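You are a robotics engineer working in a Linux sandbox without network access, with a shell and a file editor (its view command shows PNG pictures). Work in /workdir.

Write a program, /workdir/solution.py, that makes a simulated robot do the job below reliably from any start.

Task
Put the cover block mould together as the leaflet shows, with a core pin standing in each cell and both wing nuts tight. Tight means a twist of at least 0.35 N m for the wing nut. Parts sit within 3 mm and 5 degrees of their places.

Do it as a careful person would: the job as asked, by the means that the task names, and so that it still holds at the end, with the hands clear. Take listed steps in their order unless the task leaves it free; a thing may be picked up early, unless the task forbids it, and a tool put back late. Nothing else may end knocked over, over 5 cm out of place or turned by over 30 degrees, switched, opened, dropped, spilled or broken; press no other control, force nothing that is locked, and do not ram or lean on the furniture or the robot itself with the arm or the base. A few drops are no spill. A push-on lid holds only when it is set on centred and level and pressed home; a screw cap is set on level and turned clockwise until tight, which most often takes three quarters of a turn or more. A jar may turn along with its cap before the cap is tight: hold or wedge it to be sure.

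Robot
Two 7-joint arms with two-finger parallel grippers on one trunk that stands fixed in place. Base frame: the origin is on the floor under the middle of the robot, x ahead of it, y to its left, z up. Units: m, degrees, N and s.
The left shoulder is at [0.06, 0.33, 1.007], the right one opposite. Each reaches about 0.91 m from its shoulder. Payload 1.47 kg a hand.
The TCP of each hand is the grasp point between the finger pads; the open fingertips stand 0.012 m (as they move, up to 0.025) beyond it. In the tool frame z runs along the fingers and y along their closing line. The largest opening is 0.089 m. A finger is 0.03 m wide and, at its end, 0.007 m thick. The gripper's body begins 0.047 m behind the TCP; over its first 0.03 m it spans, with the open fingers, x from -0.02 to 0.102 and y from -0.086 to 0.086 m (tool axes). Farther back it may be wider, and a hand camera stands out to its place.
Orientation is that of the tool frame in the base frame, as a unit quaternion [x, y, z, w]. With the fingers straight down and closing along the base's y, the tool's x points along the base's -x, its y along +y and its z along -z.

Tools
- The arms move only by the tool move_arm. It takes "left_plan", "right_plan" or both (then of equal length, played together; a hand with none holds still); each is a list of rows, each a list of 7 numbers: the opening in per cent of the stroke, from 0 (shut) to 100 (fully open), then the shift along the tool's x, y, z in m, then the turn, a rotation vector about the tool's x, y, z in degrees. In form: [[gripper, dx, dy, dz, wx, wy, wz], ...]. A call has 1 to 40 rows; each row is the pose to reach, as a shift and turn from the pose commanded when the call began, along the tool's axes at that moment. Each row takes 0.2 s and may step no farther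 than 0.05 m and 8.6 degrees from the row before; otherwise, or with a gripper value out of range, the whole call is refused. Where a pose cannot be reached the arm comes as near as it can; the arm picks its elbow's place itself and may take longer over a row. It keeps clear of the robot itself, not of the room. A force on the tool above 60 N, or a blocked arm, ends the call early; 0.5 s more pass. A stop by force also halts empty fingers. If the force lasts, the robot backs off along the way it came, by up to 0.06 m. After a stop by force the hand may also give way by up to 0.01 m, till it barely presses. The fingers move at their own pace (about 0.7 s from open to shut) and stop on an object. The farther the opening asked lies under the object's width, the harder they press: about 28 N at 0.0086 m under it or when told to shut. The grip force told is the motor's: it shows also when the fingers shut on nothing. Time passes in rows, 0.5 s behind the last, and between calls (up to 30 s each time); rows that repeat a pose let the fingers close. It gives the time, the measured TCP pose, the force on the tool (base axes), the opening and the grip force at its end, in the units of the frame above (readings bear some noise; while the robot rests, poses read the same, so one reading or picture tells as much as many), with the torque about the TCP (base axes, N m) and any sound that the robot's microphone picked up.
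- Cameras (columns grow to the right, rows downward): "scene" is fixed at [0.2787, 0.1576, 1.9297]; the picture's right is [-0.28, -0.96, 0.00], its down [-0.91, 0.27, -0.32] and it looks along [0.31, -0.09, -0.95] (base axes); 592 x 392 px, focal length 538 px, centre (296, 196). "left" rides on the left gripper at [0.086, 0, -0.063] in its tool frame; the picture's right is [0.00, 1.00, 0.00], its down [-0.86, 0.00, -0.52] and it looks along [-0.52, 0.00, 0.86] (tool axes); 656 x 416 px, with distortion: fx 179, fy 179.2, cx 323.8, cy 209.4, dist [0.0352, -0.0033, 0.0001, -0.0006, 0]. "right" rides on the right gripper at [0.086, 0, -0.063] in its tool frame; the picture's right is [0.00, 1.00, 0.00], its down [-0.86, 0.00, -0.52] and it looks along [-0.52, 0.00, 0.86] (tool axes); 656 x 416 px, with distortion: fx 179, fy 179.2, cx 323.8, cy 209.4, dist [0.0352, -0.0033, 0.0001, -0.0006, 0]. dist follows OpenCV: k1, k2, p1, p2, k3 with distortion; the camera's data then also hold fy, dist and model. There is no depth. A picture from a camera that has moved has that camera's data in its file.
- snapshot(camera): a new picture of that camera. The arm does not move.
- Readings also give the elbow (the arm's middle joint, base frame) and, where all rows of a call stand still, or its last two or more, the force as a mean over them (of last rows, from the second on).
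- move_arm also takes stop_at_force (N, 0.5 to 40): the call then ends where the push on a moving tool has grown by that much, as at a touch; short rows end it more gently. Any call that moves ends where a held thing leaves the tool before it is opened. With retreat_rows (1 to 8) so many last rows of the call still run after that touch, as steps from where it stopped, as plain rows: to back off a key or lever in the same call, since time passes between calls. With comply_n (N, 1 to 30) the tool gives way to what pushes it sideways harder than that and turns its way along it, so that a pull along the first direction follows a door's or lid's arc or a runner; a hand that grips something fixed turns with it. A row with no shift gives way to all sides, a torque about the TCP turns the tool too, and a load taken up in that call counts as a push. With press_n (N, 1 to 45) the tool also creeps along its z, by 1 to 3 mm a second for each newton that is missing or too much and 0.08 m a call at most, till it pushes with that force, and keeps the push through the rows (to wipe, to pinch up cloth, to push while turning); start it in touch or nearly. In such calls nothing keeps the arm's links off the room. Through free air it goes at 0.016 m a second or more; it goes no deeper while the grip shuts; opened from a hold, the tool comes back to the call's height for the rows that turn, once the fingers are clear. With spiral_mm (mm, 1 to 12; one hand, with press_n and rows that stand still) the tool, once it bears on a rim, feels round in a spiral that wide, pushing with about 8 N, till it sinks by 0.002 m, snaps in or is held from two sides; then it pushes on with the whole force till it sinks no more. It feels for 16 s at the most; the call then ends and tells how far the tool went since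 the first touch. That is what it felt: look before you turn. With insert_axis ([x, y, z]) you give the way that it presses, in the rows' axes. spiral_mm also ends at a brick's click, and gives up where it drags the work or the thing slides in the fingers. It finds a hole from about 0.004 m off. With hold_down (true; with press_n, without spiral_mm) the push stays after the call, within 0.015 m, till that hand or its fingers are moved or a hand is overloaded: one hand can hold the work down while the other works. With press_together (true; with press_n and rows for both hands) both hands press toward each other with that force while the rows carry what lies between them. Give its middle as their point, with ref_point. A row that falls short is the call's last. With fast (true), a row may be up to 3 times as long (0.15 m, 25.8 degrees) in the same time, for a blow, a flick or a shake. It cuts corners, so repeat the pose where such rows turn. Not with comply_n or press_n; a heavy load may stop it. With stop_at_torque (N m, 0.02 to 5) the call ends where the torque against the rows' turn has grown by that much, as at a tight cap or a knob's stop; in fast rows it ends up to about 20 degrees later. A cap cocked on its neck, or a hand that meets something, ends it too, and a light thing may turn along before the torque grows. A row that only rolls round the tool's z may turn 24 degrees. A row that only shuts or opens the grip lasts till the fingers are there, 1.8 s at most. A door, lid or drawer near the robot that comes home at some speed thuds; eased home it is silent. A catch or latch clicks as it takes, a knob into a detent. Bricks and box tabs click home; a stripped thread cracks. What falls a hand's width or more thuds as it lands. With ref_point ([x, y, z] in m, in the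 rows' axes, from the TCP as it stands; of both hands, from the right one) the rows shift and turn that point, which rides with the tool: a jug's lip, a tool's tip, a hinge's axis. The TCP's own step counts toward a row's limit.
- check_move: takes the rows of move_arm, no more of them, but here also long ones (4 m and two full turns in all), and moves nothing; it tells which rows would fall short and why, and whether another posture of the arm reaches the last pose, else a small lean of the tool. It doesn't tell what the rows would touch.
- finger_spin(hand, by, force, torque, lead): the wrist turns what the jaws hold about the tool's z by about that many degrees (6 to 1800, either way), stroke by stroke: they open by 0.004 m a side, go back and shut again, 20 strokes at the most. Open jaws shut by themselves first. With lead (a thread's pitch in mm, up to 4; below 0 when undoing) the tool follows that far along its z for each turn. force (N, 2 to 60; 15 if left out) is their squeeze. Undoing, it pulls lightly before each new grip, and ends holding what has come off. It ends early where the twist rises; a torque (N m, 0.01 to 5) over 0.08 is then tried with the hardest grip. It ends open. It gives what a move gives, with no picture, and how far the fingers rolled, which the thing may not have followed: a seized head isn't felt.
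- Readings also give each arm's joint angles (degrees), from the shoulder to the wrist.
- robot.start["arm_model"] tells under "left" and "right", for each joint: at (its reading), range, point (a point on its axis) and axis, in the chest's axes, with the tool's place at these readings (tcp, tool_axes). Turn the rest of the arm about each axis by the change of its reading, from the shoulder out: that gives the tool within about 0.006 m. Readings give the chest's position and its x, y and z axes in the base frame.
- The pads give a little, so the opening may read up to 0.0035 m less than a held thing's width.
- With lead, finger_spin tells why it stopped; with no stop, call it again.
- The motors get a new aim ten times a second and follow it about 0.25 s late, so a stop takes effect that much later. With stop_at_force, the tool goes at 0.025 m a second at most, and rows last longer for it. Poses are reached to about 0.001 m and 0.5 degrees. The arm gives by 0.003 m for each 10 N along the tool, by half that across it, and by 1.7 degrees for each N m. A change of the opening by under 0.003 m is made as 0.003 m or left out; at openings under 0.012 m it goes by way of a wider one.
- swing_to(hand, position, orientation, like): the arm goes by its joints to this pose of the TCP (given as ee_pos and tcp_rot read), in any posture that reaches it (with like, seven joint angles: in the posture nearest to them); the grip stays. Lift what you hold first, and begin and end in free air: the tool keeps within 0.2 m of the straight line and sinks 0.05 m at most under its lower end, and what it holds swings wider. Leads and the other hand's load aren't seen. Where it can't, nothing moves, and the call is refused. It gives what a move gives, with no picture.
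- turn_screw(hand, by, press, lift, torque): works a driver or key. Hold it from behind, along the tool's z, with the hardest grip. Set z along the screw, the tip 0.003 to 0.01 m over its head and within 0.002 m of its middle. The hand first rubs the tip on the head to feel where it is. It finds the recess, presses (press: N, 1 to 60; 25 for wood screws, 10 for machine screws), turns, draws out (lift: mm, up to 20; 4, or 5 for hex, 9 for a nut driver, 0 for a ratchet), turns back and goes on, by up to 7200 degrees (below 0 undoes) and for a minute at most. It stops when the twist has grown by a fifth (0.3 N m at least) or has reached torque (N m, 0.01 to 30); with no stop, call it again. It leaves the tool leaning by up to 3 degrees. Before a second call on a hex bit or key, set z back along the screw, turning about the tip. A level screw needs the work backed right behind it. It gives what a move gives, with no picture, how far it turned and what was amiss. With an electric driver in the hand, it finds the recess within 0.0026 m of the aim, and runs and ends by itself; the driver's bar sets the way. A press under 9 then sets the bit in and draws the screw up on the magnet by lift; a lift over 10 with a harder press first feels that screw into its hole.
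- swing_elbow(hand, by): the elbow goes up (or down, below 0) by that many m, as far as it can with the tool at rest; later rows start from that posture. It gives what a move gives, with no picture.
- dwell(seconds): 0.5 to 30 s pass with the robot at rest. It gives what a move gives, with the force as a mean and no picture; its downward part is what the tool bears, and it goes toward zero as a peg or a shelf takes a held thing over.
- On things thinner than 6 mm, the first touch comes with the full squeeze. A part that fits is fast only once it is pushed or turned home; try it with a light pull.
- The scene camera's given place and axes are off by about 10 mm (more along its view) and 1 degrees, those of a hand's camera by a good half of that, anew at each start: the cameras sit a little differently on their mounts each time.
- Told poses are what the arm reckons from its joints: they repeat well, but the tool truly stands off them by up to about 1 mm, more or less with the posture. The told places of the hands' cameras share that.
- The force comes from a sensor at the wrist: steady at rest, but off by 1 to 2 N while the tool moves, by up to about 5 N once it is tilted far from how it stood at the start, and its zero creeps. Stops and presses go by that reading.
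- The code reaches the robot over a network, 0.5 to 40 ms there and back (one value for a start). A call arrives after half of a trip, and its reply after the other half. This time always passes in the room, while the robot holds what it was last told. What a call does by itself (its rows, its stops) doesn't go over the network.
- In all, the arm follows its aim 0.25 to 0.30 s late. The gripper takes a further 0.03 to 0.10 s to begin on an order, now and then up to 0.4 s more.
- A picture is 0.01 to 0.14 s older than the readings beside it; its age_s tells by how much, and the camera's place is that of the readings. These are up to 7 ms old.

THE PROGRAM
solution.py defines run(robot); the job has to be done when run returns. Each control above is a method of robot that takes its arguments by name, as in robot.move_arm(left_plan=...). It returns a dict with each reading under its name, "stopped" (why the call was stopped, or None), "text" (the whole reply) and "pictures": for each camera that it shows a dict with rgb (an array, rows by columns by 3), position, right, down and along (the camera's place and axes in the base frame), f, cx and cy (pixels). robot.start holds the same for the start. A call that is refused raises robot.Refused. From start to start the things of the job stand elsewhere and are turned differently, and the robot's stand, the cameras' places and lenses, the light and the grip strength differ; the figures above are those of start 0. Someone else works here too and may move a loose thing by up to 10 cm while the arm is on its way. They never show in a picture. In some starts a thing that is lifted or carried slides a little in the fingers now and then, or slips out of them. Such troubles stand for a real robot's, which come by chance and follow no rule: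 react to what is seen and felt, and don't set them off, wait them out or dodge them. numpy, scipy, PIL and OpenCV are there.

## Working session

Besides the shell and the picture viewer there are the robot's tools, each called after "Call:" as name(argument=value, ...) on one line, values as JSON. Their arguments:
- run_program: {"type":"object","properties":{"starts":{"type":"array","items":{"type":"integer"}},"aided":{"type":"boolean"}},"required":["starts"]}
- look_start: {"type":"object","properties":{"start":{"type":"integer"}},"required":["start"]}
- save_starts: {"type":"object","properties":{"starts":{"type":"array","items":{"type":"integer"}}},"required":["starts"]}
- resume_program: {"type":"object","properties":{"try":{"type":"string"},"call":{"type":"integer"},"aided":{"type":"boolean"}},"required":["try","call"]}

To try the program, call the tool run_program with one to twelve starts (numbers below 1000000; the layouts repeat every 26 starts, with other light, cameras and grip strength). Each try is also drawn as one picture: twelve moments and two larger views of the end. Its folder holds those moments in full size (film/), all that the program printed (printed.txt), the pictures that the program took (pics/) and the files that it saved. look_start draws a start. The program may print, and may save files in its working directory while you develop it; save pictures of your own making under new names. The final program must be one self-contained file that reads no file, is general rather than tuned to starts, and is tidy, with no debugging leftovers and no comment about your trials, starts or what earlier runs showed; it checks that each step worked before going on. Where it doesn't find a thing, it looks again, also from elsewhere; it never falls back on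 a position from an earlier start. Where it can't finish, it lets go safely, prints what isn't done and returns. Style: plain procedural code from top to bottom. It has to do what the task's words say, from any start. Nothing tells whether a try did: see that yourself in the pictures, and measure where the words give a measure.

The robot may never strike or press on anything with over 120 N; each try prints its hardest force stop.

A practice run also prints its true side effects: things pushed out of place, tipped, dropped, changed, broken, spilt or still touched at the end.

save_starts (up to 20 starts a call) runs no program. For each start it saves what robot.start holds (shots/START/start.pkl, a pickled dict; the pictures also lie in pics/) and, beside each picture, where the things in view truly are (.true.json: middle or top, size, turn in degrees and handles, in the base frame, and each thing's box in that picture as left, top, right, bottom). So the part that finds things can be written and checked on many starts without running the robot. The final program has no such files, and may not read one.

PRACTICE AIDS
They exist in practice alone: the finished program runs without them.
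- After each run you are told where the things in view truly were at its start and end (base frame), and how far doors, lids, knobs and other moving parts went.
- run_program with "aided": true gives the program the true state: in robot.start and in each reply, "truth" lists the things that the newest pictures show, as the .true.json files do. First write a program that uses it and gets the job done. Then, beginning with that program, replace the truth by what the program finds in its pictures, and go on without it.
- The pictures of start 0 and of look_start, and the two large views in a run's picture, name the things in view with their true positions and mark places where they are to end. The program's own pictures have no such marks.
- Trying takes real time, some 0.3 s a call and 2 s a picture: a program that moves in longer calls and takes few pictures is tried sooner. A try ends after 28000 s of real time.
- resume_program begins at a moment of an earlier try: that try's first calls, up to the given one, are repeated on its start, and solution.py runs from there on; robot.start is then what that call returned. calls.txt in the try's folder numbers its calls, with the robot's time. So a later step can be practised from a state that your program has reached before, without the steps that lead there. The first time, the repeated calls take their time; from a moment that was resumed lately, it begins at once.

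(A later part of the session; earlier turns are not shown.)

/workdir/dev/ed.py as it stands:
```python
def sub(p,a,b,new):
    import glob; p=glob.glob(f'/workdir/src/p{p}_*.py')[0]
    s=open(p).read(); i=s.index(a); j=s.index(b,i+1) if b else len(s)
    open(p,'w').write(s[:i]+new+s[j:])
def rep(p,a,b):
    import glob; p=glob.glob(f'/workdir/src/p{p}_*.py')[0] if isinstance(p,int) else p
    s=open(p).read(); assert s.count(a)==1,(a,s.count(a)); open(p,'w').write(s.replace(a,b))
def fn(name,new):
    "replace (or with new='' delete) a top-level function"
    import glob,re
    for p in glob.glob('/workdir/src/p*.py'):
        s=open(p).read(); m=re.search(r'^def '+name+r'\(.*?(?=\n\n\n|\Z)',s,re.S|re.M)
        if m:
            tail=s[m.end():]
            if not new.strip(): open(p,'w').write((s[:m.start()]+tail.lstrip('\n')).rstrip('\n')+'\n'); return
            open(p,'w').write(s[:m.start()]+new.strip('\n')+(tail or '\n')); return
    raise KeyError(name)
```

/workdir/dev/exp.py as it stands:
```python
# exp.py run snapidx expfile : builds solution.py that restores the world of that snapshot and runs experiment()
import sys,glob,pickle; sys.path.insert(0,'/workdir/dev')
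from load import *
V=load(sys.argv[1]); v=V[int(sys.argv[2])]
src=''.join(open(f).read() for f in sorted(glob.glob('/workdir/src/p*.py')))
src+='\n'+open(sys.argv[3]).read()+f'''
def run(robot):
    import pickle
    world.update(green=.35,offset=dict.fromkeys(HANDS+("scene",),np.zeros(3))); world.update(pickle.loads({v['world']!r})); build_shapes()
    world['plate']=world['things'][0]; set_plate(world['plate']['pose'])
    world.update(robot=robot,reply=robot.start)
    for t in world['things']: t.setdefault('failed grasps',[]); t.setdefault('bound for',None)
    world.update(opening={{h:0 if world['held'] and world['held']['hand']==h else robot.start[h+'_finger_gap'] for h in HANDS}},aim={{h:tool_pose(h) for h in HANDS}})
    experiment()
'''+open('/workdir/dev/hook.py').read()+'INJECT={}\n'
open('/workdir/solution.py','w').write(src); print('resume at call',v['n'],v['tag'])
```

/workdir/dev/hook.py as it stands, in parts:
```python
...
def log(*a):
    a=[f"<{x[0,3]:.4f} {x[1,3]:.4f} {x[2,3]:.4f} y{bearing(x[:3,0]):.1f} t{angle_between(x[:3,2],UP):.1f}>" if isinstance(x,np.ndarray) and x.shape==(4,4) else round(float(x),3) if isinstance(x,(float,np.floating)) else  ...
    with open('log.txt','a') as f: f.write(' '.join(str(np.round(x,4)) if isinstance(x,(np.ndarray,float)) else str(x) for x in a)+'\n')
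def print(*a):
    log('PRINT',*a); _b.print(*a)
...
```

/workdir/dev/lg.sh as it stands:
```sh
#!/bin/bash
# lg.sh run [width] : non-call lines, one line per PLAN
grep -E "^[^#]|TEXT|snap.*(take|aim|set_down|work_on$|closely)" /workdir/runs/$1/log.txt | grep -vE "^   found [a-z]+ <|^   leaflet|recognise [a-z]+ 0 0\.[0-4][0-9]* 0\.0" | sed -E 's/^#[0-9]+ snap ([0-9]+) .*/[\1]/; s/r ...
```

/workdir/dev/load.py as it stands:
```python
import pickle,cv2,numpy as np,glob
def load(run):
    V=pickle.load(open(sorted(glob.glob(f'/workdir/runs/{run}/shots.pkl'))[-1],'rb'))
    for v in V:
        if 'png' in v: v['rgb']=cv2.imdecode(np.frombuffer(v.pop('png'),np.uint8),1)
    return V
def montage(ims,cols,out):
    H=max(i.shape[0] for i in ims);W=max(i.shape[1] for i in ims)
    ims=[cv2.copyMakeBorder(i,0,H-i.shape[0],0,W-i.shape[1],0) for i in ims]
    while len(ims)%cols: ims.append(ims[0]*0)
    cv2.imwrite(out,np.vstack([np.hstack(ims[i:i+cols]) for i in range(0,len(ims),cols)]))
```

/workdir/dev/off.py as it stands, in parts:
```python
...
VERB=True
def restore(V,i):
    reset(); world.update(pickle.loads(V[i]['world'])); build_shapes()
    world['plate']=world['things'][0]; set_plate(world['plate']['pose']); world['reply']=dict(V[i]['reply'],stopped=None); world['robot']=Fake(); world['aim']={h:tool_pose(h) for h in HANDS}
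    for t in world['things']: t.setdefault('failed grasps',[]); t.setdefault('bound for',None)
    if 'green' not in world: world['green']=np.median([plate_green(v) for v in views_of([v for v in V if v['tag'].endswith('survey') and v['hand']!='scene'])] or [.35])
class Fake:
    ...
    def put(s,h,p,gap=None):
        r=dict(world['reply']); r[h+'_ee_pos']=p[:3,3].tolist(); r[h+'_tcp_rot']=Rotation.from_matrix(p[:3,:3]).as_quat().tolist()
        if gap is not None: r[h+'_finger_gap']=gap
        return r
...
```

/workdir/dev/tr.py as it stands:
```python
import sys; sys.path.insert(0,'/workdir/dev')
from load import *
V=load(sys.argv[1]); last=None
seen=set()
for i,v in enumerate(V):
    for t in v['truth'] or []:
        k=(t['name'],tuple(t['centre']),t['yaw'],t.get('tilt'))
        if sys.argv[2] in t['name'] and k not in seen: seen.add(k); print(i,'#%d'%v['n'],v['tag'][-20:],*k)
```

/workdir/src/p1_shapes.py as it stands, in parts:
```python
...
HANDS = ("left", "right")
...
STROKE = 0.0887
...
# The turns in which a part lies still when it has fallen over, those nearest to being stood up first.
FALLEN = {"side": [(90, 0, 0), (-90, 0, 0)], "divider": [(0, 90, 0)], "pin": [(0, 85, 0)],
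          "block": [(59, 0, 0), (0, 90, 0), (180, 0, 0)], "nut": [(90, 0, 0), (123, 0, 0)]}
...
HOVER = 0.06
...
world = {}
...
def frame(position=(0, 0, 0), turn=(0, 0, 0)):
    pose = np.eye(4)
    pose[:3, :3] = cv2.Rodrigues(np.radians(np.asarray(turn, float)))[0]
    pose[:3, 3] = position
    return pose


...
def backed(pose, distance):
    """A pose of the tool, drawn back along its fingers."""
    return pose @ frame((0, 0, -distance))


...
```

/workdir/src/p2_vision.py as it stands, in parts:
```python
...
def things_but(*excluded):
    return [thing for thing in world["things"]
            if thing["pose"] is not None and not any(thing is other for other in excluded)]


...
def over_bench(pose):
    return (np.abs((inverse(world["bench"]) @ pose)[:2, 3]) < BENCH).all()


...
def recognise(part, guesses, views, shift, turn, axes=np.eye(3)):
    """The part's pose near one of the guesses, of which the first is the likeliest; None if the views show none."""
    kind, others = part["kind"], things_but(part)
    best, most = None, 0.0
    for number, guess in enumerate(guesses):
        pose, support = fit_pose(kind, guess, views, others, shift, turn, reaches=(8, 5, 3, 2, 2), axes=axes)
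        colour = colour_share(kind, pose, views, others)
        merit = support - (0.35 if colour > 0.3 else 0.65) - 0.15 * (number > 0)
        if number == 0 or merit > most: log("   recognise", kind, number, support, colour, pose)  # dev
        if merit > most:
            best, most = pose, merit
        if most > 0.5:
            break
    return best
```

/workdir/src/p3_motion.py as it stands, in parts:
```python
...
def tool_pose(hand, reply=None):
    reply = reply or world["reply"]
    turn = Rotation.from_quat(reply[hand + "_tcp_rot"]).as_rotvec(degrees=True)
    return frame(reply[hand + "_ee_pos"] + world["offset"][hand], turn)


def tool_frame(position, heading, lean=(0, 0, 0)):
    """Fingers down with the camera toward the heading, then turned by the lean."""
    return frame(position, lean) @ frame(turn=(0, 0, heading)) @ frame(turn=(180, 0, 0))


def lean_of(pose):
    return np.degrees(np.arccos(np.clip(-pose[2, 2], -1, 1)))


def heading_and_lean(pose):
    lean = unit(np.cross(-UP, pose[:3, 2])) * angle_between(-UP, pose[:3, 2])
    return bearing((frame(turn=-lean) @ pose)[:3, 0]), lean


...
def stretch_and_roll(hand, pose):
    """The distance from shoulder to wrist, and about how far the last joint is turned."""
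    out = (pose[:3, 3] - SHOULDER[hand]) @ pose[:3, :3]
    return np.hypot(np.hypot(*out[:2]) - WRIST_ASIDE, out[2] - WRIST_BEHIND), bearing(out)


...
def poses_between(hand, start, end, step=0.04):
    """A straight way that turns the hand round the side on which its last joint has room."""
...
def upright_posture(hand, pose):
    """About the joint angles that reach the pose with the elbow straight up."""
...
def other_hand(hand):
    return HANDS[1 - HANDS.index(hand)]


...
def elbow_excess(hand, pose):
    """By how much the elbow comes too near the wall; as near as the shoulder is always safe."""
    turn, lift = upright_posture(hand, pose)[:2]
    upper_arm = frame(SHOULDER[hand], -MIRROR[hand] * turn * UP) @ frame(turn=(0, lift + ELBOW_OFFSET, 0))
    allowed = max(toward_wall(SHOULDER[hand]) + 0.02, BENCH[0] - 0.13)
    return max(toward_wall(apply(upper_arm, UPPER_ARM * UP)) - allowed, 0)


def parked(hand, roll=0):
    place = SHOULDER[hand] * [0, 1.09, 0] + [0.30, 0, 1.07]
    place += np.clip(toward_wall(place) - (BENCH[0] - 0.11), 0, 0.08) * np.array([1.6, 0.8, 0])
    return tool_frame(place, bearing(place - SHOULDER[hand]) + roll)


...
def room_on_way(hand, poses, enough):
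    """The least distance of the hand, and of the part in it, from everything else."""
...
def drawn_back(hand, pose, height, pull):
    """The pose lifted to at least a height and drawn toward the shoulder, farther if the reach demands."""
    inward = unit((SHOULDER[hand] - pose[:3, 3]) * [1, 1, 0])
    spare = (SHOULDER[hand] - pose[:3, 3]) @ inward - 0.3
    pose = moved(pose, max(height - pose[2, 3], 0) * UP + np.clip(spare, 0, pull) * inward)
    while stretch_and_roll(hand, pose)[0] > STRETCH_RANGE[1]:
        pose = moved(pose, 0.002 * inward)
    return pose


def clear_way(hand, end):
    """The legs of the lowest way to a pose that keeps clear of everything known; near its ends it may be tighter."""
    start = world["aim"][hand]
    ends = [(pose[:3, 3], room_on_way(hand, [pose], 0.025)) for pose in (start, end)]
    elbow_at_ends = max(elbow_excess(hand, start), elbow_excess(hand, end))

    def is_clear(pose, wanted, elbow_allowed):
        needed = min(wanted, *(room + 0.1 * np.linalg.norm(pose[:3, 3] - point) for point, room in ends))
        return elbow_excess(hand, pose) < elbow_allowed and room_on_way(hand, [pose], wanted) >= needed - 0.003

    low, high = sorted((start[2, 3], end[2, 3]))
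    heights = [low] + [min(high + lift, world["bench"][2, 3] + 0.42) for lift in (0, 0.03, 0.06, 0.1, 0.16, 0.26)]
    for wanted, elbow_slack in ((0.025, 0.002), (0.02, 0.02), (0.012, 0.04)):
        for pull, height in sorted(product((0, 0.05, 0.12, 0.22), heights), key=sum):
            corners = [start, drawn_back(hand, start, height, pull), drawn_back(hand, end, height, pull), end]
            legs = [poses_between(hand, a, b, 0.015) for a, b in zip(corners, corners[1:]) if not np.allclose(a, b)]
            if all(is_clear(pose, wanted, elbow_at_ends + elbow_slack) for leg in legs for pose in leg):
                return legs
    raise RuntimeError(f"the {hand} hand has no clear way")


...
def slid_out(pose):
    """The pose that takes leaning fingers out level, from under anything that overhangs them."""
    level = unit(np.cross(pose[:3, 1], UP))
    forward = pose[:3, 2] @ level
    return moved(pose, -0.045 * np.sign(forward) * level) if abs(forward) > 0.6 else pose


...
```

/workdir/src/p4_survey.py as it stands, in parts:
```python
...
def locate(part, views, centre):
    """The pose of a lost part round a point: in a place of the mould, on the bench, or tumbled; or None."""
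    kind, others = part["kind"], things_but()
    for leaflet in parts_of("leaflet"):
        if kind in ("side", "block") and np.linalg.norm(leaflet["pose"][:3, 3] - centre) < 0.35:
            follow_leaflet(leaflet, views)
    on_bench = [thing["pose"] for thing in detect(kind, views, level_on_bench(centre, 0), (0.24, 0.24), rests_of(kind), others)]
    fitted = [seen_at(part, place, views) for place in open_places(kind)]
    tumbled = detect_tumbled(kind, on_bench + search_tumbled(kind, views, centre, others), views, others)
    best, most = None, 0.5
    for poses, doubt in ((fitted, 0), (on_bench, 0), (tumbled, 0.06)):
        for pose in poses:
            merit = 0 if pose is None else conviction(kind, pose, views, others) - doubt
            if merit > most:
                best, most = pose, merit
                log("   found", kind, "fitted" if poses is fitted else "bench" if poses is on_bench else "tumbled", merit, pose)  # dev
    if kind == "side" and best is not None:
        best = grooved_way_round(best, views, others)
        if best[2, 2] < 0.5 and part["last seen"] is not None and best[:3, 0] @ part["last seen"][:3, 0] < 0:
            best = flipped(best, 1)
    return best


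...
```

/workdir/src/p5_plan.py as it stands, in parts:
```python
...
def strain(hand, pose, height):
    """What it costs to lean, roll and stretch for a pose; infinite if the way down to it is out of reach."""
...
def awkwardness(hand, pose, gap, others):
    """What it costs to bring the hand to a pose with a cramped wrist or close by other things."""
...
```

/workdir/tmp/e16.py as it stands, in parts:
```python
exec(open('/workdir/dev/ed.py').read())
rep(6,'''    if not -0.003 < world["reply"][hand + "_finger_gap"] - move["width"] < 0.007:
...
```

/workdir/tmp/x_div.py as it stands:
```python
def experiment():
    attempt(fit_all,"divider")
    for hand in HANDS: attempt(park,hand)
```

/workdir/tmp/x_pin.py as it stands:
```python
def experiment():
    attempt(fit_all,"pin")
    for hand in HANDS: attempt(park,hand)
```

Call:
resume_program(try="029_start0", call=418, aided=true)

```text
start 0: the program ran to its end; ended at 941 s after 150 calls; force stops 0; side effects: none; picture: runs/030_start0/film.png
truly, at the start (base frame, m): mould side middle [0.647, 0.254, 0.757], turned -13.0 degrees; divider plate middle [0.595, -0.158, 0.772], turned -86.0 degrees; end block middle [0.756, 0.151, 0.761], turned -119.0 degrees; mould side middle [0.674, 0.443, 0.757], turned -160.0 degrees; divider plate middle [0.598, -0.204, 0.772], turned -86.0 degrees; end block middle [0.471, -0.251, 0.761], turned -62.0 degrees; core pin middle [0.695, -0.148, 0.779], turned -86.0 degrees; core pin middle [0.698, -0.194, 0.779], turned -86.0 degrees; core pin middle [0.701, -0.24, 0.779], turned -86.0 degrees; wing nut middle [0.489, 0.383, 0.75], turned 13.0 degrees; wing nut middle [0.761, -0.158, 0.75], turned 61.0 degrees
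truly, at the end (base frame, m): mould side middle [0.606, 0.065, 0.772], turned -86.0 degrees; divider plate middle [0.639, 0.093, 0.781], turned -86.0 degrees; end block middle [0.634, 0.162, 0.776], turned -86.0 degrees; mould side middle [0.673, 0.07, 0.772], turned 94.0 degrees; divider plate middle [0.642, 0.041, 0.781], turned -86.0 degrees; end block middle [0.646, -0.027, 0.776], turned -86.0 degrees; core pin middle [0.636, 0.119, 0.777], turned -36.0 degrees; core pin middle [0.64, 0.068, 0.777], turned -72.0 degrees; core pin middle [0.643, 0.016, 0.777], turned -11.0 degrees; wing nut middle [0.633, 0.162, 0.811], turned 100.0 degrees; wing nut middle [0.646, -0.027, 0.811], turned 141.0 degrees
```

```bash
cd /workdir && dev/lg.sh 030_start0 600; python3 dev/exp.py 029_start2 31 tmp/x_div.py
```

```text
[0] [1] [2] [3] found pin tumbled .84 sits [-11. -11.1 6.5] [37.8 -2. 21.7] 
PLAN rescue pin ('left', 114, (.017), ([-., -., 0])) [4] r 0 .91 .5 [5] r 0 .27 .5 [6] [7] [8] [9] found pin bench .92 
PLAN pin (-56.0, 0, -12.0, 0) right 138 .03 [6. -55. 0] ('STOPOVER', True, ([.626, .268, .738])) [10] r 0 .90 .5 [11] r 0 .87 .5 ih [-.5 -. 1.5] [. -.1 -0] 
PLAN pin (-56.0, 0, -12.0, 0) left 57 .03 [-. . 0] False [12] r 0 .70 .5 [13] r 0 .51 .5 ih [.4 -. .5] [. .5 -0] plate .72 [-.2 -.2 0] [. . .05] short -.4 r 0 .34 .99 
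PLAN pin (0, 0, -12.0, 0) right 65 .03 [-. -. 0] False [15] r 0 .88 .77 [16] r 0 .94 .50 ih [.5 -.1 .5] [. 1.2 -0] plate .93 [. -. 0] [. . -.03] short -.5 r 0 .37 1.0 r 1 .94 1.0 r 0 1.0 .75 r 0 .84 1.0 
PLAN pin (56.0, 0, -12.0, 0) right 60 .03 [-. -. 0] False [20] r 0 .9 .76 [21] r 0 1.0 .5 ih [.6 -.2 .9] [. 1.1 0] plate .93 [-. -.3 0] [. . 0] short -.8 r 0 .80 1.0 [23] [24] [25] r 0 .95 .83 sits [.2 -.4 1.2] [-.2 .8 0] r 0 .94 .81 sits [.3 -.3 1] [.5 .2 0] r 0 .91 .83 sits [.1 -.4 1.1] [.5 -.4 -0] cpu 44.996 

resume at call 138 work_on/find_again/look_closely
```

Call:
resume_program(try="029_start2", call=137, aided=true)

```text
start 2: the program ran to its end; ended at 533 s after 172 calls; force stops 0; side effects: none; picture: runs/031_start2/film.png
truly, at the start (base frame, m): mould side middle [0.702, 0.185, 0.768], turned 0.0 degrees; divider plate middle [0.594, -0.22, 0.783], turned -89.0 degrees; end block middle [0.442, 0.362, 0.772], turned 78.0 degrees; mould side middle [0.749, 0.296, 0.768], turned -9.0 degrees; divider plate middle [0.595, -0.267, 0.783], turned -89.0 degrees; end block middle [0.436, -0.243, 0.772], turned 88.0 degrees; core pin middle [0.694, -0.215, 0.79], turned -89.0 degrees; core pin middle [0.695, -0.261, 0.79], turned -89.0 degrees; core pin middle [0.696, -0.308, 0.79], turned -89.0 degrees; wing nut middle [0.898, 0.296, 0.761], turned -94.0 degrees; wing nut middle [0.647, -0.359, 0.761], turned -154.0 degrees
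truly, at the end (base frame, m): mould side middle [0.615, 0.002, 0.783], turned -88.0 degrees; divider plate middle [0.649, -0.023, 0.792], turned 91.0 degrees; end block middle [0.442, 0.362, 0.772], turned 78.0 degrees; mould side middle [0.682, 0.004, 0.783], turned 91.0 degrees; divider plate middle [0.649, 0.029, 0.792], turned -89.0 degrees; end block middle [0.436, -0.243, 0.772], turned 88.0 degrees; core pin middle [0.694, -0.215, 0.79], turned -89.0 degrees; core pin middle [0.695, -0.261, 0.79], turned -89.0 degrees; core pin middle [0.696, -0.308, 0.79], turned -89.0 degrees; wing nut middle [0.898, 0.296, 0.761], turned -94.0 degrees; wing nut middle [0.647, -0.359, 0.761], turned -154.0 degrees
Setback: a divider does not sit in its place
```

```bash
cd /workdir && dev/lg.sh 031_start2 700
```

```text
[0] [1] [2] [3] r 0 .34 .81 r 0 .22 .41 found divider tumbled .69 found divider tumbled .69 sits [-.3 -5.4 9.9] [-.9 87.4 -157.1] 
PLAN rescue divider ('left', 92, (.0058), ([-., -., 0])) [4] r 0 .84 .97 [5] r 0 .76 .91 ih [-. -. -1.6] [-. -. -0] [6] [7] [8] [9] r 0 .39 .16 r 0 .24 .17 [20] [21] [22] [23] r 0 .29 .42 r 0 .21 .36 [24] [25] [26] [27] r 0 .44 .29 r 0 .55 .41 found divider fitted .50 sits [-.5 -1.1 -2] [.4 .3 -.5] 
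PLAN divider (-28.0, 0, 0, 0) right 28 .02 [-. -. 0] False [28] r 0 .91 .65 [29] r 0 .84 .96 ih [. -.2 .3] [-. . -.1] plate .86 [-.3 -.1 0] [. . 0] short -.5 [30] [31] [32] r 0 .77 .70 sits [.4 .3 -1] [-.1 .2 .1] r 0 .22 .39 
 PRINT Setback: a divider does not sit in its place [33] [34] [35] [36] r 0 .23 .31 found divider tumbled .87 
PLAN divider (28.0, 0, 0, 0) right 128 .02 [-51. -33. 0] False [37] r 0 1.0 .54 [38] r 0 .7 .31 ih [.1 -.3 .2] [-.1 . -.1] plate .92 [-.2 -.2 0] [. . .02] short -.6 [39] [40] [41] r 0 .80 .71 sits [.3 .3 -.6] [-. .1 .2] r 0 .71 .71 sits [-.5 -.1 -.8] [.3 .5 -0] cpu 67.465 
```

```bash
cd /workdir && python3 dev/tr.py 031_start2 divider | head -20; cat dev/tb.py; cat dev/ov.py; python3 dev/ov.py tmp/a.png 2 1 - 031_start2:6 031_start2:7 031_start2:8 031_start2:9
```

```text
0 #2 d_again/look_closely divider plate (0.643, 0.029, 0.802) -89.0 58
0 #2 d_again/look_closely divider plate (0.595, -0.267, 0.783) -89.0 0
5 #20 on/dislodge/set_down divider plate (0.468, 0.0, 0.835) -148.0 58
6 #33 d_again/look_closely divider plate (0.466, 0.004, 0.775) -148.0 90
29 #105 t/work_on/insert/aim divider plate (0.648, 0.029, 0.845) -88.0 0
30 #116 inspect/look_closely divider plate (0.649, 0.029, 0.792) -89.0 0
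38 #152 t/work_on/insert/aim divider plate (0.649, -0.024, 0.844) 91.0 0
39 #163 inspect/look_closely divider plate (0.649, -0.023, 0.792) 91.0 0
# tb.py run:firstidx:kind[:forget] ...  general detection on three close views
exec(open('/workdir/dev/off.py').read())
C={}; ims=[]
for a in sys.argv[1:]:
    run,i,kind,*f=a.split(':'); i=int(i)
    if run not in C: C[run]=load(run)
    V=C[run]; restore(V,i); W=views_of([v for v in V[i:i+(3 if run<'026' else 4)] if v['tag']==V[i]['tag']])
    if f: forget(parts_of(kind)[int(f[0])])
    part=[p for p in parts_of(kind) if p['pose'] is None][0]; t=time.time(); c=part['last seen'][:3,3]
    part['pose']=locate(part,W,c)
    T=[t for w in W for t in w['truth'] if NAMES.get(t['name'])==kind]
    m=middle_of(part) if part['pose'] is not None else c
    T=min(T,key=lambda t:np.linalg.norm(t['centre']-m))
    print(a,f'{time.time()-t:.0f}s','truth',T['centre'],T['yaw'],T['tilt'],'err',((m-T['centre'])*1000).round())
    for w in W[:3]:
        k=3 if kind!='side' else 1.2; im=overlay(w,[part],k,False); q=(w['size']-1-pixels_of(w,np.array(T['centre'])))*k
        ims.append(np.uint8(255*(cv2.getRectSubPix(im,(300,240),tuple(map(float,q)))/255.)**.7))
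    ims+=[ims[-1]*0]*(3-len(W))
montage(ims,6,'/workdir/tmp/a.png')
# ov.py out cols k crop(x0,y0,x1,y1|-) run:idx[:0 no overlay] ...
exec(open('/workdir/dev/off.py').read())
out,cols,k,crop=sys.argv[1:5]; k=float(k); ims=[]; C={}
for a in sys.argv[5:]:
    run,i,*no=a.split(':'); i=int(i)
    if run not in C: C[run]=load(run)
    V=C[run]; restore(V,i); w=views_of([V[i]])[0]
    im=overlay(w,[] if no else things_but(),k,False)
    if crop!='-':
        x0,y0,x1,y1=[int(int(c)*k) for c in crop.split(',')]; im=im[y0:y1,x0:x1].copy()
    cv2.putText(im,a,(3,14),0,.5,(0,255,255)); ims.append(im)
montage(ims,int(cols),out)
```

View /workdir/tmp/a.png

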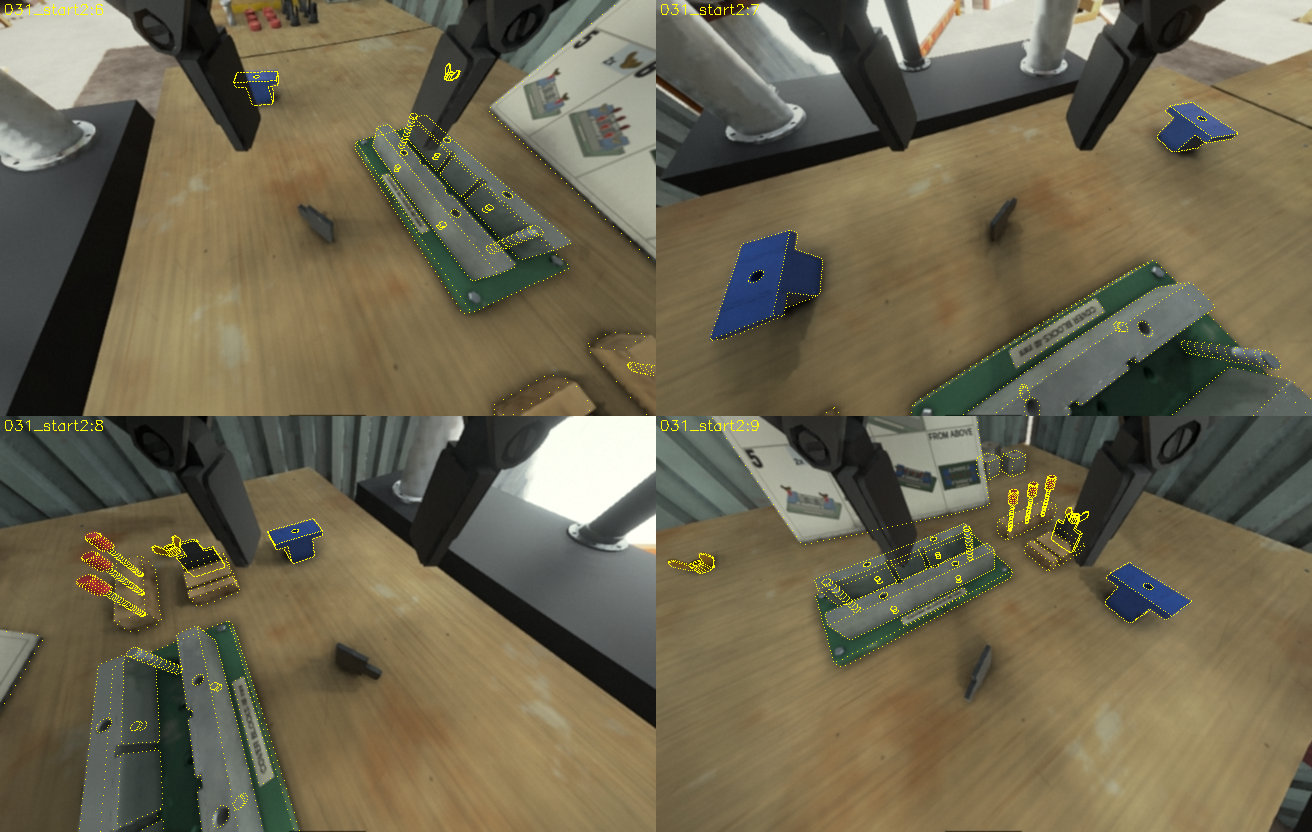

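```bash
cd /workdir && grep -h "found [a-z]* fitted" runs/02[4-9]*/log.txt runs/03*/log.txt | awk '{print $2,$4}' | sort | tr '\n' ';'; echo; grep -h -B1 "^   sits" runs/02[6-9]*/log.txt | grep "recognise divider" | awk '{print $4,$5}' | sort -n | head -8 | tr '\n' ';'
```

```text
block 0.858;block 0.942;divider 0.505;divider 0.814;nut 0.809;nut 0.812;pin 0.906;pin 0.93;pin 0.935;pin 0.937;side 0.842;side 0.88;
0.628 0.797;0.635 0.56;0.637 0.754;0.65 0.748;0.684 0.744;0.698 0.694;0.699 0.662;0.7 0.449;
```

```bash
cd /workdir && cat > tmp/e17.py <<'EOF'
exec(open('/workdir/dev/ed.py').read())
rep(1,'"divider": [(0, 90, 0)], "pin"','"divider": [(0, 90, 0), (90, 0, 0)], "pin"')
rep(4,'''    best, most = None, 0.5
    for poses, doubt in ((fitted, 0), (on_bench, 0), (tumbled, 0.06)):
''','''    best, most = None, 0.0
    for poses, doubt, least in ((fitted, 0, 0.56), (on_bench, 0, 0.5), (tumbled, 0.06, 0.5)):
''')
rep(4,'''            if merit > most:
                best, most = pose, merit
                log("   found", kind, "fitted"''','''            if merit > max(most, least):
                best, most = pose, merit
                log("   found", kind, "fitted"''')
EOF
python3 tmp/e17.py; python3 dev/tb.py 031_start2:6:divider;  python3 dev/exp.py 029_start3 67 tmp/x_pin.py
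```

```text
   recognise divider 0 0.394 0.168 <0.6478 0.0302 0.7660 y-88.1 t0.7>
   recognise divider 0 0.241 0.177 <0.6502 -0.0227 0.7615 y-89.0 t0.7>
   found divider bench 0.826 <0.4810 -0.0186 0.7761 y-148.1 t90.0>
031_start2:6:divider 8s truth [0.466, 0.004, 0.775] -148.0 90 err [0. 1. 1.]
resume at call 497 work_on/find_again/look_closely
```

Call:
resume_program(try="029_start3", call=496, aided=true)

```text
start 3: the program ran to its end; ended at 945 s after 53 calls; force stops 0; side effects: none; picture: runs/032_start3/film.png
truly, at the start (base frame, m): mould side middle [0.639, 0.26, 0.767], turned 179.0 degrees; divider plate middle [0.591, -0.172, 0.782], turned -92.0 degrees; end block middle [0.751, 0.457, 0.772], turned -40.0 degrees; mould side middle [0.729, 0.324, 0.767], turned 2.0 degrees; divider plate middle [0.589, -0.218, 0.782], turned -92.0 degrees; end block middle [0.515, -0.314, 0.772], turned -62.0 degrees; core pin middle [0.691, -0.171, 0.79], turned -92.0 degrees; core pin middle [0.689, -0.218, 0.79], turned -92.0 degrees; core pin middle [0.688, -0.264, 0.79], turned -92.0 degrees; wing nut middle [0.468, 0.288, 0.76], turned 108.0 degrees; wing nut middle [0.811, -0.315, 0.76], turned 130.0 degrees
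truly, at the end (base frame, m): mould side middle [0.624, 0.049, 0.782], turned -91.0 degrees; divider plate middle [0.658, 0.074, 0.792], turned -91.0 degrees; end block middle [0.661, 0.144, 0.787], turned -92.0 degrees; mould side middle [0.691, 0.048, 0.782], turned 88.0 degrees; divider plate middle [0.657, 0.022, 0.792], turned -92.0 degrees; end block middle [0.655, -0.048, 0.787], turned -92.0 degrees; core pin middle [0.498, 0.095, 0.784], turned -148.0 degrees; core pin middle [0.689, -0.218, 0.79], turned -92.0 degrees; core pin middle [0.688, -0.264, 0.79], turned -92.0 degrees; wing nut middle [0.66, 0.144, 0.822], turned -160.0 degrees; wing nut middle [0.655, -0.048, 0.822], turned -117.0 degrees
Setback: the right hand has no clear way
Setback: the right hand has no clear way
Setback: the right hand has no clear way
Setback: the right hand has no clear way
Setback: the right hand has no clear way
Setback: the right hand has no clear way
Setback: the right hand has no clear way
Setback: the right hand has no clear way
Setback: the right hand has no clear way
Setback: the pins could not all be fitted
Setback: the right hand has no clear way
```

```bash
cd /workdir && dev/lg.sh 032_start3 500 | head -5; python3 dev/tr.py 032_start3 pin; grep -vE "^PRINT" runs/032_start3/log.txt | tail -32 | head -26 | cut -c1-230
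```

```text
[0] [1] [2] [3] found pin tumbled .80 sits [9.1 -11.1 5.5] [4.6 9.3 -81.2] 
PLAN rescue pin ('left', 107, (.0164), ([-., ., 0])) [4] r 0 .89 .57 [5] r 0 .77 .48 r 3 .96 .47 ih [-1.5 .3 2.9] [-. 1.6 0] [6] [7] [8] [9] found pin tumbled .77 found pin tumbled .78 
PLAN pin (-56.0, 0, -12.0, 0) right 127 .03 [-5. -27. 0] ('STOPOVER', True, ([.499, .093, .748])) [10] r 0 .88 .50 [11] r 0 .82 .51 ih [.7 -.2 1.1] [. .9 .1] 
PLAN pin (-56.0, 0, -12.0, 0) left 56 .03 [-. . 0] False 
 PRINT Setback: the right hand has no clear way 
0 #2 d_again/look_closely core pin (0.648, 0.091, 0.793) -22.0 38
0 #2 d_again/look_closely core pin (0.689, -0.218, 0.79) -92.0 0
0 #2 d_again/look_closely core pin (0.688, -0.264, 0.79) -92.0 0
5 #18 on/dislodge/set_down core pin (0.479, 0.114, 0.828) -22.0 38
6 #27 d_again/look_closely core pin (0.495, 0.105, 0.756) 45.0 85
11 #47 ent/work_on/set_down core pin (0.499, 0.094, 0.834) -147.0 1
#35 t904 experiment/work_on/take/approach/park/travel l [0.3005, 0.3594, 1.0708] SW err[-0.6  0.  -1.1] 0.5d sr0.351,-100 dj1  F[-0.2, 0.1, 0.0] M[-0.02, -0.01, 0.01] gap88.9/0.1 j[-8, -47, 0, 138, 1, 89, -101]
#36 t906 experiment/work_on/take/approach/set_opening r [0.2998, -0.3596, 1.0692] n1 g37 err[-0.3 -0.1 -0.1] 0.5d sr0.351,-39  F[0.4, 0.4, -0.4] M[-0.05, 0.07, 0.0] gap36.9/0.0 j[-8, -47, 0, 138, 0, 89, 38]
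#37 t907 experiment/work_on/take/approach/travel r [0.349, -0.1903, 0.9865] SW err[0.2 0.  0.7] 0.1d sr0.303,-5 dj1  F[0.0, 0.1, -0.3] M[-0.01, -0.02, 0.0] gap36.9/0.0 j[29, -37, 1, 148, -6, 61, 10]
#38 t909 experiment/work_on/take/approach/travel r [0.3948, -0.0352, 0.9107] SW err[ 0.5 -0.9  1.2] 0.1d sr0.351,38 dj3  F[0.0, -0.2, -0.5] M[0.03, -0.05, 0.01] gap36.9/0.0 j[44, -6, 2, 137, -24, 41, -20]
#39 t911 experiment/work_on/take/approach/travel r [0.44, 0.1215, 0.8338] SW err[ 0.3 -0.2  0.5] 0.3d sr0.471,85 dj2  F[-0.4, -0.3, -0.8] M[0.04, -0.12, 0.02] gap36.9/0.0 j[55, 27, 2, 108, -41, 42, -59]
#40 snap 10 right experiment/work_on/take/confirm
   recognise pin 0 0.885 0.506 <0.5254 0.0866 0.7521 y-134.5 t85.2>
#41 t913 experiment/work_on/take r [0.4449, 0.1206, 0.8255] n3 g37 err[-0.3  0.3  0.1] 0.1d sr0.471,85  F[-0.4, -0.4, -0.8] M[0.05, -0.13, 0.03] gap36.9/0.1 j[55, 28, 1, 108, -41, 40, -58]
#42 t916 experiment/work_on/take/lower r [0.4676, 0.1166, 0.7809] n15 g37 err[-0.1  0.5  0. ] 0.1d sr0.479,85 {'stop_at_force': 8} F[-0.4, -0.3, -0.8] M[0.03, -0.12, 0.03] gap36.9/0.1 j[54, 35, -1, 105, -44, 36, -57]
#43 t917 experiment/work_on/take/set_opening r [0.4676, 0.1166, 0.7809] n1 g0 err[-0.1  0.5  0. ] 0.1d sr0.479,85  F[-0.4, -0.3, -0.8] M[0.04, -0.12, 0.03] gap16.3/28.3 j[54, 35, -1, 105, -44, 36, -57]
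#44 t919 experiment/work_on/take/rise r [0.4679, 0.1161, 0.8403] n7 g0 err[ 0.2  0.  -0.6] 0.1d sr0.481,88  F[-0.2, -0.3, -1.0] M[0.04, -0.09, 0.03] gap16.3/27.5 j[52, 28, 2, 105, -40, 42, -62]
#45 t922 experiment/work_on/set_down/travel r [0.4711, 0.1045, 0.8528] SW err[0.8 0.1 0.8] 0.1d sr0.432,3 dj1  F[-0.7, -0.6, -1.1] M[0.06, -0.17, 0.07] gap16.3/27.7 j[56, 24, -1, 114, -70, 39, 42]
#46 t925 experiment/work_on/set_down/travel r [0.4734, 0.0935, 0.8636] SW err[ 0.2 -0.1  0.6] 0.2d sr0.400,-79 dj1  F[-1.4, -0.5, -1.1] M[0.04, -0.23, 0.07] gap16.3/28.0 j[59, 23, 0, 119, -94, 48, 135]
#47 snap 11 right experiment/work_on/set_down
   recognise pin 0 0.824 0.516 <0.5001 0.0935 0.7979 y30.0 t1.1>
   in hand change [ 0.7 -0.2  1.1] [0.  0.9 0.1]
#48 t926 experiment/work_on/set_down r [0.4738, 0.0933, 0.8499] n3 g0 err[ 0.3 -0.1  0.5] 0.2d sr0.402,-79  F[-1.0, -0.3, -1.1] M[0.01, -0.2, 0.04] gap16.3/27.9 j[58, 25, 0, 119, -94, 47, 136]
#49 t929 experiment/work_on/set_down/lower r [0.4743, 0.094, 0.8145] n12 g0 err[0.8 0.6 4.1] 0.3d sr0.408,-84 {'stop_at_force': 5} F[-1.4, -0.4, -0.7] M[0.03, -0.23, 0.06] gap16.3/27.8 j[59, 30, 0, 117, -98, 48, 141] STOP row 12 (
#50 t930 experiment/work_on/set_down/release/set_opening r [0.4743, 0.094, 0.8145] n1 g27 err[-0.  0. -0.] 0.1d sr0.408,-84  F[-1.3, -0.6, -0.8] M[0.05, -0.21, 0.09] gap26.2/0.1 j[59, 30, 0, 117, -98, 48, 141]
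#51 t933 experiment/work_on/set_down r [0.4292, 0.0941, 0.8145] n14 g27 err[-0.1 -0.1 -0. ] 0.1d sr0.388,-87 {'stop_at_force': 10} F[-1.2, -0.5, -1.0] M[0.04, -0.24, 0.07] gap26.2/0.0 j[62, 27, 2, 122, -95, 52, 143]
#52 t935 experiment/work_on/set_down/withdraw r [0.3781, 0.0938, 0.8452] n7 g27 err[ 0.4 -0.6  0.1] 0.2d sr0.365,-87  F[-1.2, -0.6, -0.9] M[0.05, -0.23, 0.06] gap26.2/0.0 j[65, 20, 6, 127, -88, 56, 140]
PLAN pin (-56.0, 0, -12.0, 0) left 56 0.037 [-0.  0.  0.] False
#53 t945 experiment/recover/lift_clear r [0.378, 0.0938, 0.9051] n18 g27 err[-0.1  0.  -0.1] 0.2d sr0.364,-80 {'stop_at_force': 20} F[-1.3, -0.6, -0.7] M[0.05, -0.21, 0.08] gap26.2/0.0 j[64, 11, 7, 128, -83, 56, 132]
PLAN pin (-56.0, 0, -12.0, 0) left 56 0.037 [-0.  0.  0.] False
PLAN pin (-56.0, 0, -12.0, 0) left 57 0.037 [-0.  0.  0.] False
PLAN pin (-56.0, 0, -12.0, 0) left 57 0.037 [-0.  0.  0.] False
```

View /workdir/runs/032_start3/film.png

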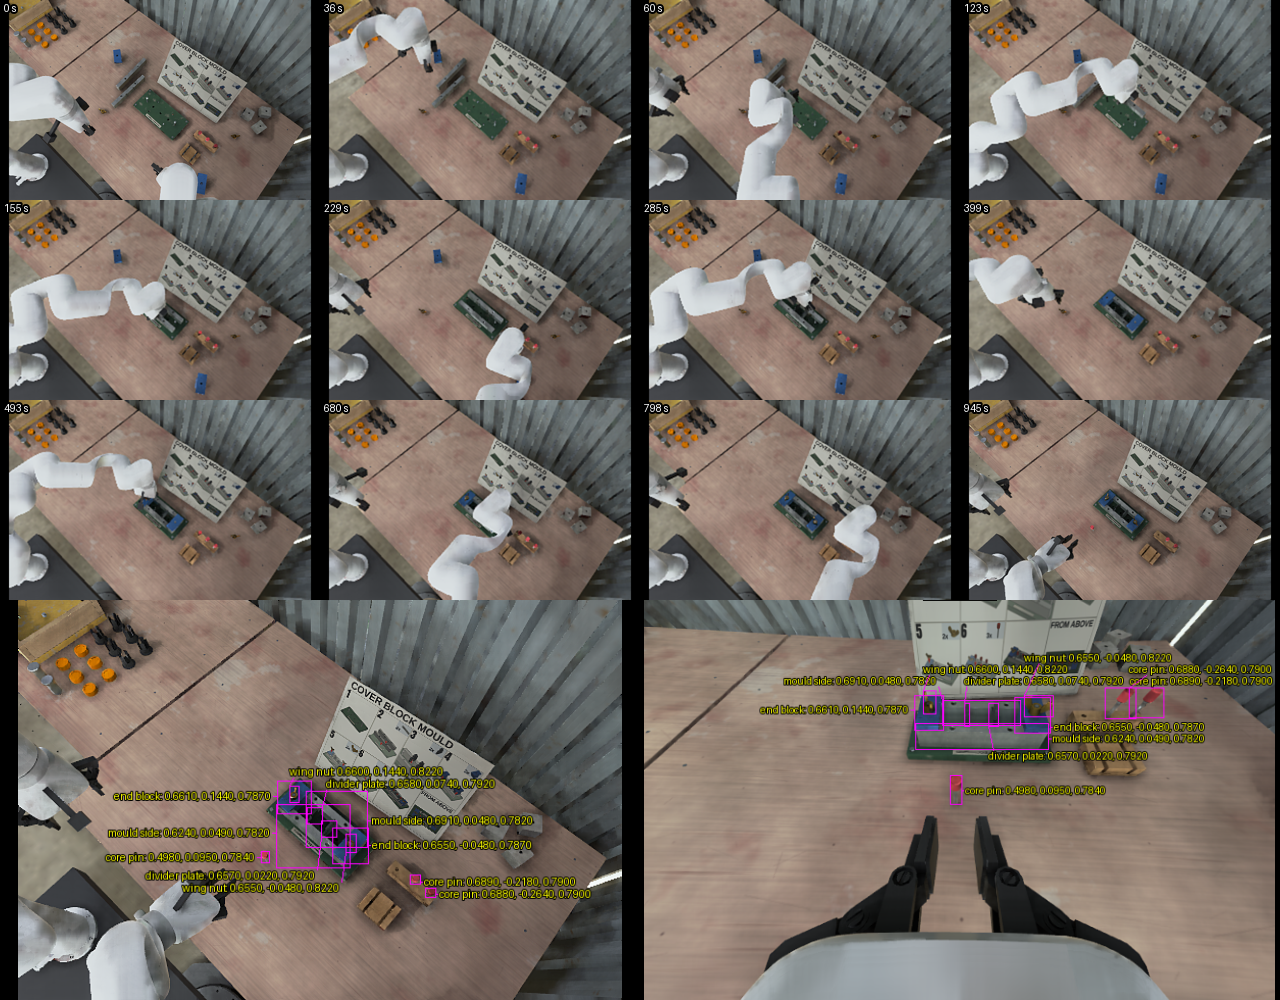

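```bash
cd /workdir && cat dev/off.py; cat > tmp/t.py <<'EOF'
exec(open('/workdir/dev/off.py').read())
V=load('032_start3'); restore(V,11)
p=world['held']; world['held']=None; p['pose']=frame((.499,.093,.748))
s=tool_pose('right'); s[:3,3]=[.378,.0938,.9051]
world['aim']={'right':s}
for roll in (-80,0):
  for q in poses_between('right',s,parked('right',roll),.04):
    print(q[:3,3].round(3),round(lean_of(q)),np.round(stretch_and_roll('right',q),2),round(elbow_excess('right',q),3),round(room_on_way('right',[q],.03),3),np.round(upright_posture('right',q)))
EOF
python3 tmp/t.py | head -16
```

```text
import sys,glob,pickle,time; sys.path.insert(0,'/workdir/dev')
from load import *
for f in sorted(glob.glob('/workdir/src/p*.py')): exec(compile(open(f).read(),f,'exec'))
np.set_printoptions(suppress=True,linewidth=200,precision=4)
def reset():
    world.clear(); world.update(mount={h:np.eye(4) for h in HANDS+("scene",)},offset={h:np.zeros(3) for h in HANDS+("scene",)},things=[],scale=1.0,opening={h:STROKE for h in HANDS}); build_shapes()
def views_of(V):
    out=[]
    for v in V:
        w=make_view(v,v['hand'],v['reply']); w['rgb']=v['rgb']; w['truth']=v.get('truth'); w['tag']=v['tag']; out.append(w)
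    return out
NAMES={'mould side':'side','divider plate':'divider','end block':'block','core pin':'pin','wing nut':'nut','leaflet':'leaflet','concrete cover block':'cube'}
def truth_things(V):
    T=list({(t['name'],tuple(t['centre'])):t for v in V for t in v['truth']}.values())
    return [dict(kind=NAMES[t['name']],pose=frame(t['centre'][:2]+[t['foot_top_z'][0]],(0,0,t['yaw'])),size=t['size']) for t in T if t['name'] in NAMES]
def overlay(view,things,k=2,grip=True):
    im=cv2.resize(view['rgb'][:,:,::-1],None,fx=k,fy=k,interpolation=cv2.INTER_CUBIC)
    for t in things:
        if t['pose'] is None: continue
        sh=world['shapes'][t['kind']]; P=apply(t['pose'],sh['edges'][:,0]); eye=camera_pose(view)[:3,3]
        ok=~hidden(sh['edges'][:,0],apply(inverse(t['pose']),eye),sh['planes'])
        for x,y in (pixels_of(view,P[ok])+.5)*k-.5:
            if 0<=x<im.shape[1]-1 and 0<=y<im.shape[0]-1: im[int(round(y)),int(round(x))]=(0,255,255)
    if grip and view['gripper']:
        for s in gripper_solids(view.get('gap',STROKE)):
            cv2.polylines(im,[cv2.convexHull(np.clip(pixels_of(view,apply(view['tool'],s))*k,-3000,3000).astype(np.int32))],True,(255,0,255))
    return im[::-1,::-1].copy() if view['hand']!='scene' else im
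def log(*a):
    if VERB: print(*[f"<{x[0,3]:.4f} {x[1,3]:.4f} {x[2,3]:.4f} y{bearing(x[:3,0]):.1f} t{angle_between(x[:3,2],UP):.1f}>" if isinstance(x,np.ndarray) and x.shape==(4,4) else round(float(x),3) if isinstance(x,(float,np.floating)) else x for x in a])
VERB=True
def restore(V,i):
    reset(); world.update(pickle.loads(V[i]['world'])); build_shapes()
    world['plate']=world['things'][0]; set_plate(world['plate']['pose']); world['reply']=dict(V[i]['reply'],stopped=None); world['robot']=Fake(); world['aim']={h:tool_pose(h) for h in HANDS}
    for t in world['things']: t.setdefault('failed grasps',[]); t.setdefault('bound for',None)
    if 'green' not in world: world['green']=np.median([plate_green(v) for v in views_of([v for v in V if v['tag'].endswith('survey') and v['hand']!='scene'])] or [.35])
class Fake:
    class Refused(Exception): pass
    def put(s,h,p,gap=None):
        r=dict(world['reply']); r[h+'_ee_pos']=p[:3,3].tolist(); r[h+'_tcp_rot']=Rotation.from_matrix(p[:3,:3]).as_quat().tolist()
        if gap is not None: r[h+'_finger_gap']=gap
        return r
    def swing_to(s,hand,position,orientation,like):
        p=frame(position,Rotation.from_quat(orientation).as_rotvec(degrees=True)); log('  swing',hand,p,np.round(stretch_and_roll(hand,p),3)); return s.put(hand,p)
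    def move_arm(s,**kw):
        h='left' if 'left_plan' in kw else 'right'; row=kw[h+'_plan'][-1]
        return s.put(h,tool_pose(h)@frame(row[1:4],row[4:]),row[0]*STROKE/100 if row[0] else s.width)
[0.374 0.07  0.914] 57 [  0.34 -81.52] 0 0.03 [ 69.   5.   0. 134. -81.  52. 134.]
[0.37  0.046 0.922] 54 [  0.32 -82.21] 0 0.03 [ 67.  -1.   0. 138. -78.  49. 134.]
[0.366 0.022 0.931] 51 [  0.3  -82.76] 0 0.03 [ 64.  -6.   0. 142. -74.  47. 134.]
[ 0.362 -0.002  0.94 ] 47 [  0.29 -83.16] 0 0.03 [ 62. -12.   0. 146. -69.  44. 132.]
[ 0.357 -0.026  0.948] 44 [  0.27 -83.46] 0 0.03 [ 59. -18.   0. 149. -63.  43. 129.]
[ 0.353 -0.049  0.957] 41 [  0.26 -83.66] 0 0.03 [ 57. -24.   0. 152. -56.  42. 125.]
[ 0.349 -0.073  0.966] 38 [  0.25 -83.79] 0.012 0.03 [ 54. -30.   0. 155. -48.  42. 120.]
[ 0.345 -0.097  0.975] 35 [  0.25 -83.87] 0.031 0.03 [ 52. -36.   0. 157. -41.  44. 115.]
[ 0.341 -0.121  0.983] 32 [  0.25 -83.9 ] 0.046 0.03 [ 49. -41.   0. 158. -33.  46. 110.]
[ 0.337 -0.145  0.992] 28 [  0.25 -83.91] 0.055 0.03 [ 46. -46.   0. 159. -27.  50. 106.]
[ 0.333 -0.169  1.001] 25 [  0.25 -83.87] 0.057 0.03 [ 42. -50.   0. 158. -21.  54. 102.]
[ 0.329 -0.193  1.009] 22 [  0.26 -83.8 ] 0.052 0.03 [ 37. -53.   0. 157. -16.  58.  98.]
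[ 0.325 -0.216  1.018] 19 [  0.26 -83.66] 0.04 0.03 [ 32. -54.   0. 156. -11.  63.  95.]
[ 0.321 -0.24   1.027] 16 [  0.28 -83.44] 0.022 0.03 [ 25. -55.   0. 153.  -7.  68.  91.]
[ 0.316 -0.264  1.035] 13 [  0.29 -83.12] 0 0.03 [ 18. -55.   0. 151.  -4.  72.  88.]
[ 0.312 -0.288  1.044] 9 [  0.3  -82.64] 0 0.03 [ 11. -54.   0. 148.  -2.  77.  85.]
```

```bash
cd /workdir && cat > tmp/mc.py <<'EOF'
exec(open('/workdir/dev/off.py').read()); VERB=False
rng=np.random.default_rng(1); N=0; F=0; t0=time.time()
for run in sys.argv[1:]:
    V=load(run); i=[k for k,v in enumerate(V) if 'take' in v['tag']][0]; n=f=0; worst=[]
    while n<40:
        restore(V,i) if n==0 else None
        h=HANDS[rng.integers(2)]; o=other_hand(h); world['reply']=world['robot'].put(o,parked(o),STROKE)
        a=rng.uniform(0,2*np.pi); p=tool_frame(np.append(rng.uniform([.35,-.5],[.85,.55]),world['bench'][2,3]+.06),rng.uniform(0,360),rng.uniform(30,62)*np.array([np.cos(a),np.sin(a),0]))
        if not over_bench(p) or strain(h,p,HOVER)+awkwardness(h,p,.03,things_but())==np.inf: continue
        p=drawn_back(h,backed(slid_out(p),HOVER),0,0); n+=1
        world['reply']=world['robot'].put(h,p,.03); world['aim'][h]=p
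        try:
            legs=clear_way(h,parked(h,np.clip(stretch_and_roll(h,p)[1],-100,100)))
            worst.append(min(stretch_and_roll(h,q)[0] for l in legs for q in l))
        except RuntimeError: f+=1; print('  fail',h,p[:3,3].round(2),heading_and_lean(p)[1].round(),np.round(stretch_and_roll(h,p),2))
    print(run,f,n,np.round(sorted(worst)[:4],3),round(time.time()-t0)); 
EOF
python3 tmp/mc.py 029_start3 029_start0 026_start16 026_start21 026_start22
cat > tmp/e18.py <<'EOF'
exec(open('/workdir/dev/ed.py').read())
rep(3,'''np.clip(spare, 0, pull) * inward''','''min(max(spare, 0), pull) * inward''')
rep(3,'''        for pull, height in sorted(product((0, 0.05, 0.12, 0.22), heights), key=sum):
''','''        for pull, height in sorted(product(pulls, heights), key=lambda detour: np.abs(detour).sum()):
''')
rep(3,'''    for wanted, elbow_slack in''','''    pulls = (0, 0.05, 0.12, 0.22, -0.08, -0.18)
    for wanted, elbow_slack in''')
EOF
python3 tmp/e18.py; python3 tmp/mc.py 029_start3 029_start0 026_start16 026_start21 026_start22
```

```text
029_start3 0 40 [0.224 0.248 0.272 0.295] 4
029_start0 0 40 [0.187 0.208 0.243 0.25 ] 8
026_start16 0 40 [0.212 0.246 0.274 0.274] 11
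026_start21 0 40 [0.233 0.254 0.259 0.262] 13
  fail right [ 0.3  -0.07  0.82] [-37. -39.   0.] [  0.34 -62.78]
  fail right [0.32 0.11 0.83] [  7. -49.   0.] [  0.35 -77.65]
026_start22 2 40 [0.231 0.269 0.269 0.297] 22
029_start3 0 40 [0.224 0.248 0.272 0.295] 4
029_start0 0 40 [0.208 0.24  0.243 0.25 ] 7
026_start16 0 40 [0.212 0.246 0.274 0.274] 9
026_start21 0 40 [0.233 0.254 0.259 0.262] 12
026_start22 0 40 [0.269 0.274 0.284 0.297] 16
```

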